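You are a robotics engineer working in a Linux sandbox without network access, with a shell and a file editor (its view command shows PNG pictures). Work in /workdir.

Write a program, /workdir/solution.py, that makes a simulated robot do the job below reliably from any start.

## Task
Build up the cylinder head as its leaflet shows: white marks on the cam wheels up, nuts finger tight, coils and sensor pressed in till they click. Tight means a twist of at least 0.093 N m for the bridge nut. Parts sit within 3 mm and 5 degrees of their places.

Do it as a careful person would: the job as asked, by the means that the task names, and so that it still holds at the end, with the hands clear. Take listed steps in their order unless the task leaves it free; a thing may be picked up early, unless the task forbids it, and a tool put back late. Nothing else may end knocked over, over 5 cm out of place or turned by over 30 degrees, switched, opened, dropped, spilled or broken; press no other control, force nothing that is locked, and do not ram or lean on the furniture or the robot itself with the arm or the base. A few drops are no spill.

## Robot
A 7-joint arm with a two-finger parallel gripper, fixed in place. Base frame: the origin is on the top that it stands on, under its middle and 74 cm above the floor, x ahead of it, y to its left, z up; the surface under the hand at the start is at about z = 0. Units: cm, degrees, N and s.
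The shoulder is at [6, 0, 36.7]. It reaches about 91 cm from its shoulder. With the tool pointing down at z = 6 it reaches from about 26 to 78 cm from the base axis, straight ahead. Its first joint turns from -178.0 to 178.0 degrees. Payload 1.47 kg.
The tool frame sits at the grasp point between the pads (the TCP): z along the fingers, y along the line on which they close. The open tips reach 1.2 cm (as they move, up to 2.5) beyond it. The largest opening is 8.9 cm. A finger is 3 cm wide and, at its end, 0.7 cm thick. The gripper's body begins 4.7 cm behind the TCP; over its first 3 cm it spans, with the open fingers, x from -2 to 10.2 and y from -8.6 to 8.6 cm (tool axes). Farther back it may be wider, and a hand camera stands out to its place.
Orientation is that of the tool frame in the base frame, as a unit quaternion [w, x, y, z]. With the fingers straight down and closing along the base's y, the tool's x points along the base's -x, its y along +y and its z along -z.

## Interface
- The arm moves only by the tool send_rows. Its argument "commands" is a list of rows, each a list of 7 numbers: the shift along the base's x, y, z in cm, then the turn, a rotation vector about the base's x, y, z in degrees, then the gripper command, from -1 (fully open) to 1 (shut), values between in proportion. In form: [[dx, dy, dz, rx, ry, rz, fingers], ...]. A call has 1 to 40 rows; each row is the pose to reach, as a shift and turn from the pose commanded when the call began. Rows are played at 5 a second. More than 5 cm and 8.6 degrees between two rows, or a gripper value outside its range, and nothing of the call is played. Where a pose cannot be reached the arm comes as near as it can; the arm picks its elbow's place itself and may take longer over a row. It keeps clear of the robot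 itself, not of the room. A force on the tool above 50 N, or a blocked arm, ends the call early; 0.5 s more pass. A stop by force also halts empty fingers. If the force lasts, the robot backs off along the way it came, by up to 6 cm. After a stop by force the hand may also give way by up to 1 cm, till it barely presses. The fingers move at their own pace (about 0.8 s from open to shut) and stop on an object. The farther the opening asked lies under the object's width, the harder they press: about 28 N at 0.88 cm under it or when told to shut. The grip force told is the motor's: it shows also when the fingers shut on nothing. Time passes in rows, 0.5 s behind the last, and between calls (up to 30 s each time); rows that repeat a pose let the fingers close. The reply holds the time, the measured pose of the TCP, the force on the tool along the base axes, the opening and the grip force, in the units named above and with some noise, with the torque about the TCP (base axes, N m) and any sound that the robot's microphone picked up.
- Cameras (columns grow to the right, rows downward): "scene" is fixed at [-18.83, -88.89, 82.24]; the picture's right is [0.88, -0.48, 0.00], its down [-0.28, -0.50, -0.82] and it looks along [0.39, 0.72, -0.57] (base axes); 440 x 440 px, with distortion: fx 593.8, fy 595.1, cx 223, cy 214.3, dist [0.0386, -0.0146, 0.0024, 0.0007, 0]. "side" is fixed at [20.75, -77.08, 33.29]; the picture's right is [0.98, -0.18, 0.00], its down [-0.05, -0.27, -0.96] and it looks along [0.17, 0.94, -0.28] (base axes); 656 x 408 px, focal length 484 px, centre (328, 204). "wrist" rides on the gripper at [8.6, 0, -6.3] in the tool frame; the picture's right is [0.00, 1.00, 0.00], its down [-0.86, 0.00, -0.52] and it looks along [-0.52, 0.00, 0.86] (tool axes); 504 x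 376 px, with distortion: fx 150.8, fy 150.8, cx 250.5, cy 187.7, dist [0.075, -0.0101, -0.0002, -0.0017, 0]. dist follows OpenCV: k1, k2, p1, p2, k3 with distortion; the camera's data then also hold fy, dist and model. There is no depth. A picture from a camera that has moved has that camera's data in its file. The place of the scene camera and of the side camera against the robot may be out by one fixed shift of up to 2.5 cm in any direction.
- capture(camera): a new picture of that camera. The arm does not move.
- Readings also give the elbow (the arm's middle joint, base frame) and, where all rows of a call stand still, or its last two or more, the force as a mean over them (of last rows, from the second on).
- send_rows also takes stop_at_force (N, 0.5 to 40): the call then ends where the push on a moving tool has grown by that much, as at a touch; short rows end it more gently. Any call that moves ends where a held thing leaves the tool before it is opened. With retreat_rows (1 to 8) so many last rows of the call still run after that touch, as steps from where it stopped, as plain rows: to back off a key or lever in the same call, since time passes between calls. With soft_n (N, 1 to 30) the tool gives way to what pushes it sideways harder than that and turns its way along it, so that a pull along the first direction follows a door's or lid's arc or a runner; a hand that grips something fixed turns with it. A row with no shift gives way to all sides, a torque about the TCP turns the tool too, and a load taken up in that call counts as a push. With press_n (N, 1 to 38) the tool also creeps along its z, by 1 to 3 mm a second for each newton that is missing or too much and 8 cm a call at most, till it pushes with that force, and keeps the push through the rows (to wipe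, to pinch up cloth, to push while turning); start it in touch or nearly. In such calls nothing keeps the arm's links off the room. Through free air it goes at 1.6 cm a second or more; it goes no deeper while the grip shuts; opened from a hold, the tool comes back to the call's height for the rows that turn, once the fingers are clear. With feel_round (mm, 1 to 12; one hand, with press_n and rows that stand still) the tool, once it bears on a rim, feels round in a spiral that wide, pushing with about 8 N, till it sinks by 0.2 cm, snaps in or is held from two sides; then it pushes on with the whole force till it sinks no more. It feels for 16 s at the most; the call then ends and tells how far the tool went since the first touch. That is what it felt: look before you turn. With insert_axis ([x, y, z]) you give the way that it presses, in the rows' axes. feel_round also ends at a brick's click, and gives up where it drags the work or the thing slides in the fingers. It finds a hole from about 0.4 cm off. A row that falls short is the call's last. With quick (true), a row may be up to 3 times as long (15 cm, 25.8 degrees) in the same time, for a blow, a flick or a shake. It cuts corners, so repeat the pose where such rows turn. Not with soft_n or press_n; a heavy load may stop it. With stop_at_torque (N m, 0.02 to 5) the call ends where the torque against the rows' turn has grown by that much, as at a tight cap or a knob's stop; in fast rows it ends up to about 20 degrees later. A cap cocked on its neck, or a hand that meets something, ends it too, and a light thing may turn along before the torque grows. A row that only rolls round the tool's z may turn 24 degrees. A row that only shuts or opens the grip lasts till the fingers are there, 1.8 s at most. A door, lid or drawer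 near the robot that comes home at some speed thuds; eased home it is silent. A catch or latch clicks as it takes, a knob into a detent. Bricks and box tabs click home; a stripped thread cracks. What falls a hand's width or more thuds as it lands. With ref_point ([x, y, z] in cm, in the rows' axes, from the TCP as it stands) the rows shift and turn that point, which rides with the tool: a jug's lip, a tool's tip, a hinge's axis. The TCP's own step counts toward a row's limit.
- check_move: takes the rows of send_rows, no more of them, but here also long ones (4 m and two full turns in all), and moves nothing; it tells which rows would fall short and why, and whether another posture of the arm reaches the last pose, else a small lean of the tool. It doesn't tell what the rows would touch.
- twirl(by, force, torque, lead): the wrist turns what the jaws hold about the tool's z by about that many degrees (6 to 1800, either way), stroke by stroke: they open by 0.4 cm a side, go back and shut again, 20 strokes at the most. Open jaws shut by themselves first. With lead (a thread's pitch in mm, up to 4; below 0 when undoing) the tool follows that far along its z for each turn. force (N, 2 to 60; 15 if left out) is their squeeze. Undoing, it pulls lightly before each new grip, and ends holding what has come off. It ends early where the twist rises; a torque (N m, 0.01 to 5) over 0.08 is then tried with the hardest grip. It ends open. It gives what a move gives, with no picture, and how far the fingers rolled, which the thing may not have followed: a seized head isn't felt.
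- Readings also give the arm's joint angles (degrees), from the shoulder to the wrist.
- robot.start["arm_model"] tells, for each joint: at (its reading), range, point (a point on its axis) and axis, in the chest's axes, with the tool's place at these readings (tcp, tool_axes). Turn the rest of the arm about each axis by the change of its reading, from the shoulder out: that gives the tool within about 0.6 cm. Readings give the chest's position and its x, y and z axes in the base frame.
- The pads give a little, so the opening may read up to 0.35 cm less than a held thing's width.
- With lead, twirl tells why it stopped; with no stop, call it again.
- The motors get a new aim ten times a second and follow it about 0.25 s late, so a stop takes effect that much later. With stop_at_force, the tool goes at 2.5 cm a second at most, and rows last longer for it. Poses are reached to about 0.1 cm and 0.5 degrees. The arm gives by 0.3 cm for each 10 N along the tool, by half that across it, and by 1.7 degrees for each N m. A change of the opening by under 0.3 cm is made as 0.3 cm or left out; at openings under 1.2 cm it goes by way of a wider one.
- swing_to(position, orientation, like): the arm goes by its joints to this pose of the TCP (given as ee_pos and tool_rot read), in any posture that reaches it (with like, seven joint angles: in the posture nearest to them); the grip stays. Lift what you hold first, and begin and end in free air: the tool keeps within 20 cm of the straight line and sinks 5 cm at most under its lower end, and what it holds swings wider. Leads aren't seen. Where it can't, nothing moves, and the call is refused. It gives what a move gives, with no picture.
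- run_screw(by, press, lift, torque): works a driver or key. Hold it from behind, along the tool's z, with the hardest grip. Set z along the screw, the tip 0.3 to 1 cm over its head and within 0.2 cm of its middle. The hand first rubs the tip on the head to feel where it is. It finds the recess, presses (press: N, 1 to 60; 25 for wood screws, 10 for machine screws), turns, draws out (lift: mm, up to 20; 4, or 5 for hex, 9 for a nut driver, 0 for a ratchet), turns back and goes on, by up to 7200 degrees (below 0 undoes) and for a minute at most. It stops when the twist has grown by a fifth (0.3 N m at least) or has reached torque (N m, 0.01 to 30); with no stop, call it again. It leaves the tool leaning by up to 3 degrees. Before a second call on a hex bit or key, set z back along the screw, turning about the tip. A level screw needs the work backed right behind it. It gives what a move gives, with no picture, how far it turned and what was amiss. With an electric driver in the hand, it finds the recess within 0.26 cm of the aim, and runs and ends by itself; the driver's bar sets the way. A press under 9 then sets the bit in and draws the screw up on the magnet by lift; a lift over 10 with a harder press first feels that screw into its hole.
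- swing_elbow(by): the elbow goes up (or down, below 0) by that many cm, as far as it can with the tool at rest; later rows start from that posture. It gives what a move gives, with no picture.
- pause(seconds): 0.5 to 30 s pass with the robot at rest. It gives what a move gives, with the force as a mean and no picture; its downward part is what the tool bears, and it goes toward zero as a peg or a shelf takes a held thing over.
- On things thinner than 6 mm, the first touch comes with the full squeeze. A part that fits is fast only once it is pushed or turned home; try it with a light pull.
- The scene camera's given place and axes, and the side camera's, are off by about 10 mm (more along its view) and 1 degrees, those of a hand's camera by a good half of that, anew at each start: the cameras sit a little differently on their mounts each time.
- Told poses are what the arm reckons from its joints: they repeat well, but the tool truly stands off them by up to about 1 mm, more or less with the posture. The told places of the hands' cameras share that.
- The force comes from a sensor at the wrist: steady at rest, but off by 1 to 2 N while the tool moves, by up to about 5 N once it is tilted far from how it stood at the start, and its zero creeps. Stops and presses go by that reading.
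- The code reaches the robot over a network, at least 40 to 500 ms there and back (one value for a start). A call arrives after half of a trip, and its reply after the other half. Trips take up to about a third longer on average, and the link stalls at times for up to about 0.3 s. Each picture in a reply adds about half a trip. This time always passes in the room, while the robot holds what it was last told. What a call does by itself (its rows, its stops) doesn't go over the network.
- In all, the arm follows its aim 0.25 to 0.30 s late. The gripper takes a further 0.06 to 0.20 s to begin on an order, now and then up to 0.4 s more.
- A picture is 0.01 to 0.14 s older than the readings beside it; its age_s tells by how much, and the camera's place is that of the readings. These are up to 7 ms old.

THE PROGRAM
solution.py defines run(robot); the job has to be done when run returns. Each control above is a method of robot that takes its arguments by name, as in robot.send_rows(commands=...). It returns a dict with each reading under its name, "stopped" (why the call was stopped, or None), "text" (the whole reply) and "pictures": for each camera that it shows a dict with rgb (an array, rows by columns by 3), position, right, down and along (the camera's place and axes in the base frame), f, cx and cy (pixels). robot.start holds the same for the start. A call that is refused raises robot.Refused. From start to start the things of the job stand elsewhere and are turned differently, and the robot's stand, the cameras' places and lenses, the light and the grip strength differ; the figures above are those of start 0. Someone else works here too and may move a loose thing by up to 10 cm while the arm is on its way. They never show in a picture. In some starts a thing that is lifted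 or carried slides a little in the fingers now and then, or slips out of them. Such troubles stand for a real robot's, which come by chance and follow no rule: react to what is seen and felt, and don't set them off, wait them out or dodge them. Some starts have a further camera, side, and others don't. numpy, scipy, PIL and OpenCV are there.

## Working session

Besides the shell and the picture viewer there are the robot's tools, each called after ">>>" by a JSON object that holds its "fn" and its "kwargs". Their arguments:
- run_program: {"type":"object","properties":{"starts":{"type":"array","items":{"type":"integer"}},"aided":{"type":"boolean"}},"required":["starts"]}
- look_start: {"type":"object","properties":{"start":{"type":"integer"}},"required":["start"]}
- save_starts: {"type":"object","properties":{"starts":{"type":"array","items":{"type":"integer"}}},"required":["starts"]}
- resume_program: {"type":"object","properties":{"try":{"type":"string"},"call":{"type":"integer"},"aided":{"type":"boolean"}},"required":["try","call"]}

Start 0 reads:
time_s: 0.0
ee_pos: [38.29, 16.89, 35.64]
tool_rot: [0.0, 0.0, 1.0, 0.0]
ft_force: [0.0, 0.0, 0.0]
torque: [0.0, 0.0, 0.0]
finger_gap: 8.88
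grip_force: 0.0
joint angles: [68.9, -26.9, -35.4, 132.8, -16.1, 70.4, -137.9]
elbow: [5.41, -9.91, 64.81]
chest position: [0.01, -0.01, 36.67]
chest axes: [[1.0, 0.0, 0.0], [0.0, 1.0, 0.0], [0.0, 0.0, 1.0]]
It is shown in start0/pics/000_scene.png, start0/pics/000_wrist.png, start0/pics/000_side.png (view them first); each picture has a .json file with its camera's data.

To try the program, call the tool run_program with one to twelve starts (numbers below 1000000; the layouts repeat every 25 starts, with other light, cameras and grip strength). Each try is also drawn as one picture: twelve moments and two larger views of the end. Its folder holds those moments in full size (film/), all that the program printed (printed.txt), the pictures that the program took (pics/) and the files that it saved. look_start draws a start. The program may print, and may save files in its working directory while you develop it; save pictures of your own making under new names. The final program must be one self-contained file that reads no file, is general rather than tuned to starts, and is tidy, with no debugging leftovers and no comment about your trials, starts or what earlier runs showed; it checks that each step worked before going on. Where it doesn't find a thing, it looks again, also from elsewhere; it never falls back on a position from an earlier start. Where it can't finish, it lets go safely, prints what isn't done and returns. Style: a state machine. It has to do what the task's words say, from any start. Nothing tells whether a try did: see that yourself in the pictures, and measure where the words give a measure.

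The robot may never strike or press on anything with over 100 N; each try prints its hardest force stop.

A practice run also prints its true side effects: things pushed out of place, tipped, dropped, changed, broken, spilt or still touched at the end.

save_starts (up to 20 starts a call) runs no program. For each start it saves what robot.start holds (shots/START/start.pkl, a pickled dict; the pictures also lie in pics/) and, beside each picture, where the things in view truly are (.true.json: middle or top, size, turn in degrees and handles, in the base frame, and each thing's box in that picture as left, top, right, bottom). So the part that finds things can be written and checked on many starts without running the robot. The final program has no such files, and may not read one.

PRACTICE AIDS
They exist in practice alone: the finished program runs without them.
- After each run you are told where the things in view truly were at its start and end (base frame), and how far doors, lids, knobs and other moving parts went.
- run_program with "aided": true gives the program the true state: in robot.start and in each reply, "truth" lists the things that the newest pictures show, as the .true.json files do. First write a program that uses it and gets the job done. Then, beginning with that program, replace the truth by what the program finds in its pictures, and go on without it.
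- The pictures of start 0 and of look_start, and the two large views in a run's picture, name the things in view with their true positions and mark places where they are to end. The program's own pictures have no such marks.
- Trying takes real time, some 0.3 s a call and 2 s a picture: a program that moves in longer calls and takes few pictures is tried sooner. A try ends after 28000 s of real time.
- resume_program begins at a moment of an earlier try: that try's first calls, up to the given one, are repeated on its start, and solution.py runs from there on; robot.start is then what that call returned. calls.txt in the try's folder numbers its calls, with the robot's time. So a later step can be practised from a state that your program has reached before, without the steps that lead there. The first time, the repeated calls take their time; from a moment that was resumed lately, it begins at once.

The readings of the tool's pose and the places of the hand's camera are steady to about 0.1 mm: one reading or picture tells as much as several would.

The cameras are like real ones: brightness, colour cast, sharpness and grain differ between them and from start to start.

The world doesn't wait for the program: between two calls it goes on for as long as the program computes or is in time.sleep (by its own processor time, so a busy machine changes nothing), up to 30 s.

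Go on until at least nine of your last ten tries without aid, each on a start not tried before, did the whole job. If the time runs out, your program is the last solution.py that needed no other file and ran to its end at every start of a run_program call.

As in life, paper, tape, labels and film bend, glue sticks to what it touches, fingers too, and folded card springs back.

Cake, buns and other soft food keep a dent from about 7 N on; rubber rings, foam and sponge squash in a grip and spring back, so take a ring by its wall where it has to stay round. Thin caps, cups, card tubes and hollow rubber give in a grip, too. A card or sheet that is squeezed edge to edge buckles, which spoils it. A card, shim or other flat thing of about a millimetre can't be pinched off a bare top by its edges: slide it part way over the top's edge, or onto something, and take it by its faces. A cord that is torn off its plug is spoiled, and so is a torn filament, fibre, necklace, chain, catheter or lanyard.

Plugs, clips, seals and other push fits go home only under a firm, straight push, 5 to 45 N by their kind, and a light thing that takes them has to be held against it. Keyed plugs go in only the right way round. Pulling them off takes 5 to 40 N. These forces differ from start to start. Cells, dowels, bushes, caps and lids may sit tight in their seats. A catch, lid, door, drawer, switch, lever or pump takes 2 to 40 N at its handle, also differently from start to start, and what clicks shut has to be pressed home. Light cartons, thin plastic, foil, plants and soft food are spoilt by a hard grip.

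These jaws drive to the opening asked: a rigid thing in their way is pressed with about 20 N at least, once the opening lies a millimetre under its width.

```bash
cd /workdir; ls -laR . | head -50; for f in start0/pics/*.json; do echo $f; cat $f; echo; done; nproc; free -g; python3 -c "import cv2, numpy, scipy; print(cv2.__version__, numpy.__version__, scipy.__version__)"; pip list 2>/dev/null
```

```text
.:
total 16
drwxr-xr-x  4 agent agent 4096 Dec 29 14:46 .
drwxr-xr-x 22 root  root  4096 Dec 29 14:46 ..
drwxr-xr-x  2 agent agent 4096 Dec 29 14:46 pics
drwxr-xr-x  3 agent agent 4096 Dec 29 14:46 start0

./pics:
total 8
drwxr-xr-x 2 agent agent 4096 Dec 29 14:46 .
drwxr-xr-x 4 agent agent 4096 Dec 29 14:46 ..

./start0:
total 12
drwxr-xr-x 3 agent agent 4096 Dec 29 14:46 .
drwxr-xr-x 4 agent agent 4096 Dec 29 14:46 ..
drwxr-xr-x 2 agent agent 4096 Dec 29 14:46 pics

./start0/pics:
total 964
drwxr-xr-x 2 agent agent   4096 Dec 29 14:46 .
drwxr-xr-x 3 agent agent   4096 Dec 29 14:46 ..
-rw-r--r-- 1 agent agent    275 Jan  1  1970 000_scene.json
-rw-r--r-- 1 agent agent 292031 Jan  1  1970 000_scene.png
-rw-r--r-- 1 agent agent    196 Jan  1  1970 000_side.json
-rw-r--r-- 1 agent agent 361891 Jan  1  1970 000_side.png
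-rw-r--r-- 1 agent agent    265 Jan  1  1970 000_wrist.json
-rw-r--r-- 1 agent agent 306433 Jan  1  1970 000_wrist.png
start0/pics/000_scene.json
{"position": [-18.83, -88.89, 82.24], "right": [0.8763, -0.4818, 0.0], "down": [-0.2768, -0.5035, -0.8185], "along": [0.3943, 0.7172, -0.5746], "f": 593.8, "cx": 223.0, "cy": 214.3, "fy": 595.1, "dist": [0.0386, -0.0146, 0.0024, 0.0007, 0], "model": "radial", "age_s": 0.086}
start0/pics/000_side.json
{"position": [20.75, -77.08, 33.29], "right": [0.9834, -0.1814, 0.0], "down": [-0.0505, -0.2738, -0.9605], "along": [0.1742, 0.9445, -0.2785], "f": 483.7, "cx": 328.0, "cy": 204.0, "age_s": 0.078}
start0/pics/000_wrist.json
{"position": [29.7, 16.86, 41.9], "right": [-0.0006, 1.0, 0.0008], "down": [0.8563, 0.0, 0.5165], "along": [0.5165, 0.001, -0.8563], "f": 150.8, "cx": 250.5, "cy": 187.7, "fy": 150.8, "dist": [0.075, -0.0101, -0.0002, -0.0017, 0], "model": "radial", "age_s": 0.095}
2
               total        used        free      shared  buff/cache   available
Mem:               3           0           3           0           0           3
Swap:              0           0           0
4.12.0 2.3.5 1.16.1
```

View /workdir/start0/pics/000_scene.png

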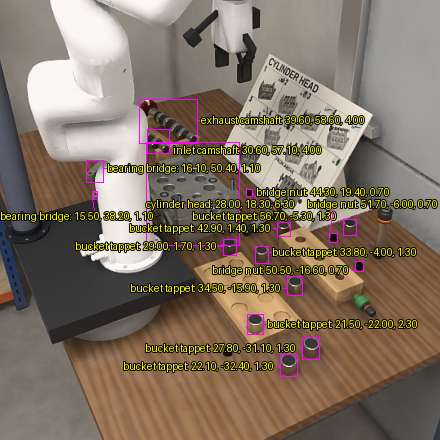

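View /workdir/start0/pics/000_wrist.png

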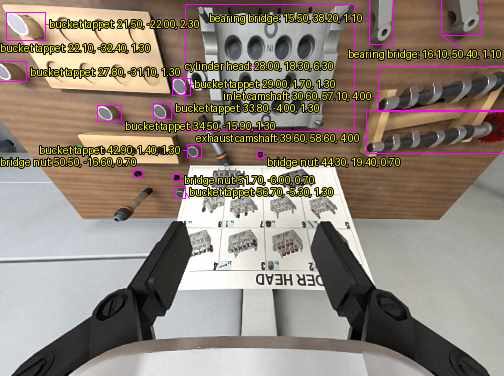

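View /workdir/start0/pics/000_side.png

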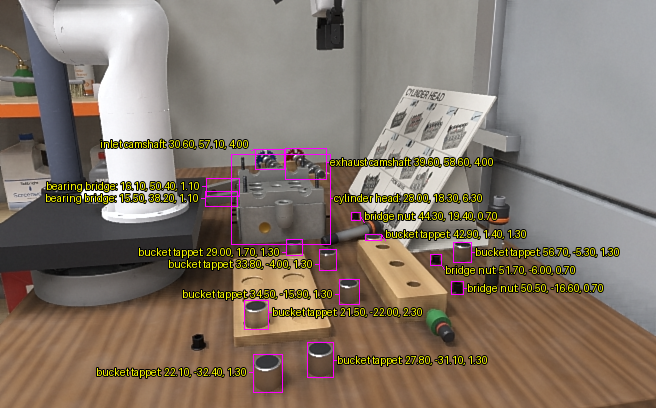

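>>> {"fn": "save_starts", "kwargs": {"starts": [0,1,2,3,4,5,6,7,8,9,10,11,12,13,14,15,16,17,18,19]}}

```text
shots/0: start.pkl, pics/000_scene.true.json, pics/000_wrist.true.json, pics/000_side.true.json
shots/1: start.pkl, pics/000_scene.true.json, pics/000_wrist.true.json, pics/000_side.true.json
shots/2: start.pkl, pics/000_scene.true.json, pics/000_wrist.true.json, pics/000_side.true.json
shots/3: start.pkl, pics/000_scene.true.json, pics/000_wrist.true.json, pics/000_side.true.json
shots/4: start.pkl, pics/000_scene.true.json, pics/000_wrist.true.json, pics/000_side.true.json
shots/5: start.pkl, pics/000_scene.true.json, pics/000_wrist.true.json, pics/000_side.true.json
shots/6: start.pkl, pics/000_scene.true.json, pics/000_wrist.true.json, pics/000_side.true.json
shots/7: start.pkl, pics/000_scene.true.json, pics/000_wrist.true.json, pics/000_side.true.json
shots/8: start.pkl, pics/000_scene.true.json, pics/000_wrist.true.json, pics/000_side.true.json
shots/9: start.pkl, pics/000_scene.true.json, pics/000_wrist.true.json, pics/000_side.true.json
shots/10: start.pkl, pics/000_scene.true.json, pics/000_wrist.true.json, pics/000_side.true.json
shots/11: start.pkl, pics/000_scene.true.json, pics/000_wrist.true.json, pics/000_side.true.json
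shots/12: start.pkl, pics/000_scene.true.json, pics/000_wrist.true.json, pics/000_side.true.json
shots/13: start.pkl, pics/000_scene.true.json, pics/000_wrist.true.json, pics/000_side.true.json
shots/14: start.pkl, pics/000_scene.true.json, pics/000_wrist.true.json, pics/000_side.true.json
shots/15: start.pkl, pics/000_scene.true.json, pics/000_wrist.true.json, pics/000_side.true.json
shots/16: start.pkl, pics/000_scene.true.json, pics/000_wrist.true.json, pics/000_side.true.json
shots/17: start.pkl, pics/000_scene.true.json, pics/000_wrist.true.json, pics/000_side.true.json
shots/18: start.pkl, pics/000_scene.true.json, pics/000_wrist.true.json, pics/000_side.true.json
shots/19: start.pkl, pics/000_scene.true.json, pics/000_wrist.true.json, pics/000_side.true.json
```

>>> {"fn": "save_starts", "kwargs": {"starts": [20,21,22,23,24,25,26,27,28,29,30,31,32,33,34,35,36,37,38,39]}}

```text
shots/20: start.pkl, pics/000_scene.true.json, pics/000_wrist.true.json, pics/000_side.true.json
shots/21: start.pkl, pics/000_scene.true.json, pics/000_wrist.true.json, pics/000_side.true.json
shots/22: start.pkl, pics/000_scene.true.json, pics/000_wrist.true.json, pics/000_side.true.json
shots/23: start.pkl, pics/000_scene.true.json, pics/000_wrist.true.json, pics/000_side.true.json
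shots/24: start.pkl, pics/000_scene.true.json, pics/000_wrist.true.json, pics/000_side.true.json
shots/25: start.pkl, pics/000_scene.true.json, pics/000_wrist.true.json, pics/000_side.true.json
shots/26: start.pkl, pics/000_scene.true.json, pics/000_wrist.true.json, pics/000_side.true.json
shots/27: start.pkl, pics/000_scene.true.json, pics/000_wrist.true.json, pics/000_side.true.json
shots/28: start.pkl, pics/000_scene.true.json, pics/000_wrist.true.json, pics/000_side.true.json
shots/29: start.pkl, pics/000_scene.true.json, pics/000_wrist.true.json, pics/000_side.true.json
shots/30: start.pkl, pics/000_scene.true.json, pics/000_wrist.true.json, pics/000_side.true.json
shots/31: start.pkl, pics/000_scene.true.json, pics/000_wrist.true.json, pics/000_side.true.json
shots/32: start.pkl, pics/000_scene.true.json, pics/000_wrist.true.json, pics/000_side.true.json
shots/33: start.pkl, pics/000_scene.true.json, pics/000_wrist.true.json, pics/000_side.true.json
shots/34: start.pkl, pics/000_scene.true.json, pics/000_wrist.true.json, pics/000_side.true.json
shots/35: start.pkl, pics/000_scene.true.json, pics/000_wrist.true.json, pics/000_side.true.json
shots/36: start.pkl, pics/000_scene.true.json, pics/000_wrist.true.json, pics/000_side.true.json
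shots/37: start.pkl, pics/000_scene.true.json, pics/000_wrist.true.json, pics/000_side.true.json
shots/38: start.pkl, pics/000_scene.true.json, pics/000_wrist.true.json, pics/000_side.true.json
shots/39: start.pkl, pics/000_scene.true.json, pics/000_wrist.true.json, pics/000_side.true.json
```

```bash
cd /workdir; ls -R shots/0; for f in shots/0/pics/*.true.json; do echo $f; cat $f; echo; done; python3 -c "
import pickle
d=pickle.load(open('shots/0/start.pkl','rb'))
for k,v in d.items():
    if k=='pictures':
        for c,p in v.items(): print(c,{a:(b if a!='rgb' else b.shape) for a,b in p.items()})
    else: print(k,v)
"
```

```text
shots/0:
pics
start.pkl

shots/0/pics:
000_scene.json
000_scene.png
000_scene.true.json
000_side.json
000_side.png
000_side.true.json
000_wrist.json
000_wrist.png
000_wrist.true.json
shots/0/pics/000_scene.true.json
{"time_s": 0.0, "things": [{"name": "cylinder head", "centre": [28.0, 18.3, 6.3], "size": [25.4, 19.2, 12.5], "yaw": -90.0, "tilt": 0, "foot_top_z": [0.0, 12.5], "box": [146, 142, 239, 245]}, {"name": "bucket tappet", "centre": [42.9, 1.4, 1.3], "size": [2.8, 2.8, 2.6], "yaw": 63.0, "tilt": 0, "foot_top_z": [0.0, 2.6], "box": [277, 222, 290, 236]}, {"name": "bucket tappet", "centre": [27.8, -31.1, 1.3], "size": [2.8, 2.8, 2.6], "yaw": 45.0, "tilt": 0, "foot_top_z": [0.0, 2.6], "box": [302, 337, 319, 359]}, {"name": "bucket tappet", "centre": [21.5, -22.0, 2.3], "size": [2.8, 2.8, 2.6], "yaw": 42.0, "tilt": 0, "foot_top_z": [1.0, 3.6], "box": [247, 314, 263, 334]}, {"name": "bucket tappet", "centre": [34.5, -15.9, 1.3], "size": [2.8, 2.8, 2.6], "yaw": -17.0, "tilt": 0, "foot_top_z": [0.0, 2.6], "box": [287, 276, 302, 295]}, {"name": "bucket tappet", "centre": [33.8, -4.0, 1.3], "size": [2.8, 2.8, 2.6], "yaw": -166.0, "tilt": 0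, "foot_top_z": [0.0, 2.6], "box": [255, 246, 268, 263]}, {"name": "bucket tappet", "centre": [29.0, 1.7, 1.3], "size": [2.8, 2.8, 2.6], "yaw": 43.0, "tilt": 0, "foot_top_z": [0.0, 2.6], "box": [223, 239, 236, 255]}, {"name": "bucket tappet", "centre": [22.1, -32.4, 1.3], "size": [2.8, 2.8, 2.6], "yaw": -42.0, "tilt": 0, "foot_top_z": [0.0, 2.6], "box": [280, 354, 297, 376]}, {"name": "bucket tappet", "centre": [56.7, -5.3, 1.3], "size": [2.8, 2.8, 2.6], "yaw": 19.0, "tilt": 0, "foot_top_z": [0.0, 2.6], "box": [343, 219, 356, 235]}, {"name": "inlet camshaft", "centre": [30.6, 57.1, 4.0], "size": [25.6, 6.3, 6.3], "yaw": -81.0, "tilt": 1, "foot_top_z": [0.8, 7.2], "box": [147, 129, 169, 153]}, {"name": "exhaust camshaft", "centre": [39.6, 58.6, 4.0], "size": [25.6, 6.3, 6.3], "yaw": -81.0, "tilt": 1, "foot_top_z": [0.8, 7.2], "box": [139, 99, 197, 143]}, {"name": "bearing bridge", "centre": [16.1, 50.4, 1.1], "size": [2.0, 15.2, 2.1], "yaw": 133.0, "tilt": 0, "foot_top_z": [0.0, 2.1], "box": [86, 160, 103, 182]}, {"name": "bearing bridge", "centre": [15.5, 38.2, 1.1], "size": [2.0, 15.2, 2.1], "yaw": -67.0, "tilt": 0, "foot_top_z": [0.0, 2.1], "box": [92, 191, 97, 199]}, {"name": "bridge nut", "centre": [44.3, 19.4, 0.7], "size": [1.6, 1.6, 1.3], "yaw": -124.0, "tilt": 0, "foot_top_z": [0.0, 1.3], "box": [246, 189, 252, 196]}, {"name": "bridge nut", "centre": [50.5, -16.6, 0.7], "size": [1.6, 1.6, 1.3], "yaw": -129.0, "tilt": 0, "foot_top_z": [0.0, 1.3], "box": [355, 261, 363, 271]}, {"name": "bridge nut", "centre": [51.7, -6.0, 0.7], "size": [1.6, 1.6, 1.3], "yaw": -33.0, "tilt": 0, "foot_top_z": [0.0, 1.3], "box": [329, 233, 337, 242]}]}
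shots/0/pics/000_side.true.json
{"time_s": 0.0, "things": [{"name": "cylinder head", "centre": [28.0, 18.3, 6.3], "size": [25.4, 19.2, 12.5], "yaw": -90.0, "tilt": 0, "foot_top_z": [0.0, 12.5], "box": [231, 154, 330, 244]}, {"name": "bucket tappet", "centre": [42.9, 1.4, 1.3], "size": [2.8, 2.8, 2.6], "yaw": 63.0, "tilt": 0, "foot_top_z": [0.0, 2.6], "box": [365, 234, 381, 240]}, {"name": "bucket tappet", "centre": [27.8, -31.1, 1.3], "size": [2.8, 2.8, 2.6], "yaw": 45.0, "tilt": 0, "foot_top_z": [0.0, 2.6], "box": [307, 342, 333, 377]}, {"name": "bucket tappet", "centre": [21.5, -22.0, 2.3], "size": [2.8, 2.8, 2.6], "yaw": 42.0, "tilt": 0, "foot_top_z": [1.0, 3.6], "box": [244, 300, 268, 329]}, {"name": "bucket tappet", "centre": [34.5, -15.9, 1.3], "size": [2.8, 2.8, 2.6], "yaw": -17.0, "tilt": 0, "foot_top_z": [0.0, 2.6], "box": [339, 279, 359, 304]}, {"name": "bucket tappet", "centre": [33.8, -4.0, 1.3], "size": [2.8, 2.8, 2.6], "yaw": -166.0, "tilt": 0, "foot_top_z": [0.0, 2.6], "box": [319, 249, 336, 270]}, {"name": "bucket tappet", "centre": [29.0, 1.7, 1.3], "size": [2.8, 2.8, 2.6], "yaw": 43.0, "tilt": 0, "foot_top_z": [0.0, 2.6], "box": [286, 239, 302, 255]}, {"name": "bucket tappet", "centre": [22.1, -32.4, 1.3], "size": [2.8, 2.8, 2.6], "yaw": -42.0, "tilt": 0, "foot_top_z": [0.0, 2.6], "box": [253, 354, 282, 392]}, {"name": "bucket tappet", "centre": [56.7, -5.3, 1.3], "size": [2.8, 2.8, 2.6], "yaw": 19.0, "tilt": 0, "foot_top_z": [0.0, 2.6], "box": [453, 242, 471, 262]}, {"name": "inlet camshaft", "centre": [30.6, 57.1, 4.0], "size": [25.6, 6.3, 6.3], "yaw": -81.0, "tilt": 1, "foot_top_z": [0.8, 7.2], "box": [255, 149, 284, 169]}, {"name": "exhaust camshaft", "centre": [39.6, 58.6, 4.0], "size": [25.6, 6.3, 6.3], "yaw": -81.0, "tilt": 1, "foot_top_z": [0.8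, 7.2], "box": [285, 148, 326, 179]}, {"name": "bearing bridge", "centre": [16.1, 50.4, 1.1], "size": [2.0, 15.2, 2.1], "yaw": 133.0, "tilt": 0, "foot_top_z": [0.0, 2.1], "box": [206, 178, 239, 196]}, {"name": "bearing bridge", "centre": [15.5, 38.2, 1.1], "size": [2.0, 15.2, 2.1], "yaw": -67.0, "tilt": 0, "foot_top_z": [0.0, 2.1], "box": [205, 191, 237, 206]}, {"name": "bridge nut", "centre": [44.3, 19.4, 0.7], "size": [1.6, 1.6, 1.3], "yaw": -124.0, "tilt": 0, "foot_top_z": [0.0, 1.3], "box": [351, 212, 360, 220]}, {"name": "bridge nut", "centre": [50.5, -16.6, 0.7], "size": [1.6, 1.6, 1.3], "yaw": -129.0, "tilt": 0, "foot_top_z": [0.0, 1.3], "box": [451, 281, 463, 294]}, {"name": "bridge nut", "centre": [51.7, -6.0, 0.7], "size": [1.6, 1.6, 1.3], "yaw": -33.0, "tilt": 0, "foot_top_z": [0.0, 1.3], "box": [430, 254, 441, 265]}]}
shots/0/pics/000_wrist.true.json
{"time_s": 0.0, "things": [{"name": "cylinder head", "centre": [28.0, 18.3, 6.3], "size": [25.4, 19.2, 12.5], "yaw": -90.0, "tilt": 0, "foot_top_z": [0.0, 12.5], "box": [185, 4, 354, 131]}, {"name": "bucket tappet", "centre": [42.9, 1.4, 1.3], "size": [2.8, 2.8, 2.6], "yaw": 63.0, "tilt": 0, "foot_top_z": [0.0, 2.6], "box": [187, 144, 201, 157]}, {"name": "bucket tappet", "centre": [27.8, -31.1, 1.3], "size": [2.8, 2.8, 2.6], "yaw": 45.0, "tilt": 0, "foot_top_z": [0.0, 2.6], "box": [-9, 61, 26, 81]}, {"name": "bucket tappet", "centre": [21.5, -22.0, 2.3], "size": [2.8, 2.8, 2.6], "yaw": 42.0, "tilt": 0, "foot_top_z": [1.0, 3.6], "box": [6, 12, 45, 40]}, {"name": "bucket tappet", "centre": [34.5, -15.9, 1.3], "size": [2.8, 2.8, 2.6], "yaw": -17.0, "tilt": 0, "foot_top_z": [0.0, 2.6], "box": [97, 105, 121, 121]}, {"name": "bucket tappet", "centre": [33.8, -4.0, 1.3], "size": [2.8, 2.8, 2.6], "yaw": -166.0, "tilt":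 0, "foot_top_z": [0.0, 2.6], "box": [153, 103, 171, 119]}, {"name": "bucket tappet", "centre": [29.0, 1.7, 1.3], "size": [2.8, 2.8, 2.6], "yaw": 43.0, "tilt": 0, "foot_top_z": [0.0, 2.6], "box": [172, 78, 190, 95]}, {"name": "bucket tappet", "centre": [22.1, -32.4, 1.3], "size": [2.8, 2.8, 2.6], "yaw": -42.0, "tilt": 0, "foot_top_z": [0.0, 2.6], "box": [-20, 24, -6, 43]}, {"name": "bucket tappet", "centre": [56.7, -5.3, 1.3], "size": [2.8, 2.8, 2.6], "yaw": 19.0, "tilt": 0, "foot_top_z": [0.0, 2.6], "box": [175, 187, 185, 198]}, {"name": "inlet camshaft", "centre": [30.6, 57.1, 4.0], "size": [25.6, 6.3, 6.3], "yaw": -81.0, "tilt": 1, "foot_top_z": [0.8, 7.2], "box": [378, 67, 515, 111]}, {"name": "exhaust camshaft", "centre": [39.6, 58.6, 4.0], "size": [25.6, 6.3, 6.3], "yaw": -81.0, "tilt": 1, "foot_top_z": [0.8, 7.2], "box": [366, 110, 514, 153]}, {"name": "bearing bridge", "centre": [16.1, 50.4, 1.1], "size": [2.0, 15.2, 2.1], "yaw": 133.0, "tilt": 0, "foot_top_z": [0.0, 2.1], "box": [441, -11, 480, 35]}, {"name": "bearing bridge", "centre": [15.5, 38.2, 1.1], "size": [2.0, 15.2, 2.1], "yaw": -67.0, "tilt": 0, "foot_top_z": [0.0, 2.1], "box": [369, -8, 393, 44]}, {"name": "bridge nut", "centre": [44.3, 19.4, 0.7], "size": [1.6, 1.6, 1.3], "yaw": -124.0, "tilt": 0, "foot_top_z": [0.0, 1.3], "box": [257, 151, 263, 158]}, {"name": "bridge nut", "centre": [50.5, -16.6, 0.7], "size": [1.6, 1.6, 1.3], "yaw": -129.0, "tilt": 0, "foot_top_z": [0.0, 1.3], "box": [133, 170, 142, 177]}, {"name": "bridge nut", "centre": [51.7, -6.0, 0.7], "size": [1.6, 1.6, 1.3], "yaw": -33.0, "tilt": 0, "foot_top_z": [0.0, 1.3], "box": [173, 174, 180, 181]}]}
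stopped None
text time_s: 0.0
ee_pos: [38.29, 16.89, 35.64]
tool_rot: [0.0, 0.0, 1.0, 0.0]
ft_force: [0.0, 0.0, 0.0]
torque: [0.0, 0.0, 0.0]
finger_gap: 8.88
grip_force: 0.0
joint angles: [68.9, -26.9, -35.4, 132.8, -16.1, 70.4, -137.9]
elbow: [5.41, -9.91, 64.81]
chest position: [0.01, -0.01, 36.67]
chest axes: [[1.0, 0.0, 0.0], [0.0, 1.0, 0.0], [0.0, 0.0, 1.0]]
time_s 0.0
ee_pos [38.29, 16.89, 35.64]
tool_rot [0.0, 0.0, 1.0, 0.0]
ft_force [0.0, 0.0, 0.0]
torque [0.0, 0.0, 0.0]
finger_gap 8.88
grip_force 0.0
joint angles [68.9, -26.9, -35.4, 132.8, -16.1, 70.4, -137.9]
elbow [5.41, -9.91, 64.81]
chest position [0.01, -0.01, 36.67]
chest axes [[1.0, 0.0, 0.0], [0.0, 1.0, 0.0], [0.0, 0.0, 1.0]]
scene {'position': array([-18.83, -88.89,  82.24]), 'right': array([ 0.8763, -0.4818,  0.    ]), 'down': array([-0.2768, -0.5035, -0.8185]), 'along': array([ 0.3943,  0.7172, -0.5746]), 'f': 593.8, 'cx': 223.0, 'cy': 214.3, 'fy': 595.1, 'dist': array([ 0.0386, -0.0146,  0.0024,  0.0007,  0.    ]), 'model': 'radial', 'age_s': 0.086, 'rgb': (440, 440, 3)}
wrist {'position': array([29.7 , 16.86, 41.9 ]), 'right': array([-6.e-04,  1.e+00,  8.e-04]), 'down': array([0.8563, 0.    , 0.5165]), 'along': array([ 0.5165,  0.001 , -0.8563]), 'f': 150.8, 'cx': 250.5, 'cy': 187.7, 'fy': 150.8, 'dist': array([ 0.075 , -0.0101, -0.0002, -0.0017,  0.    ]), 'model': 'radial', 'age_s': 0.095, 'rgb': (376, 504, 3)}
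side {'position': array([ 20.75, -77.08,  33.29]), 'right': array([ 0.9834, -0.1814,  0.    ]), 'down': array([-0.0505, -0.2738, -0.9605]), 'along': array([ 0.1742,  0.9445, -0.2785]), 'f': 483.7, 'cx': 328.0, 'cy': 204.0, 'age_s': 0.078, 'rgb': (408, 656, 3)}
arm_model {'at': [68.9, -26.94, -35.38, 132.79, -16.14, 70.45, -137.88], 'range': [[-175.0, 175.0], [-116.0, 118.0], [-175.0, 175.0], [-3.0, 181.0], [-175.0, 175.0], [-95.0, 178.0], [-175.0, 175.0]], 'point': [[6.0, 0.0, 0.0], [6.0, 0.0, 0.0], [1.22, -12.39, 26.12], [5.43, -9.92, 28.06], [32.67, 11.79, 23.62], [32.67, 11.79, 23.62], [38.31, 16.89, 13.92]], 'axis': [[0.0, 0.0, 1.0], [-0.933, 0.36, 0.0], [-0.1631, -0.4227, 0.8915], [-0.5748, 0.7751, 0.2623], [0.6992, 0.6318, -0.3345], [-0.6703, 0.7421, 0.0004], [-0.0001, 0.0004, -1.0]], 'slides': [False, False, False, False, False, False, False], 'tcp': [38.31, 16.89, -1.06], 'tool_axes': [[-1.0, 0.0004, 0.0001], [0.0004, 1.0, 0.0004], [-0.0001, 0.0004, -1.0]]}
```

```bash
cd /workdir; mkdir -p v; python3 -c "
from PIL import Image
for c in ['scene','side','wrist']:
    im=Image.open(f'shots/0/pics/000_{c}.png'); im.resize((im.width*3,im.height*3),Image.LANCZOS).save(f'v/s0_{c}.png')
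"
```

```text
(no output)
```

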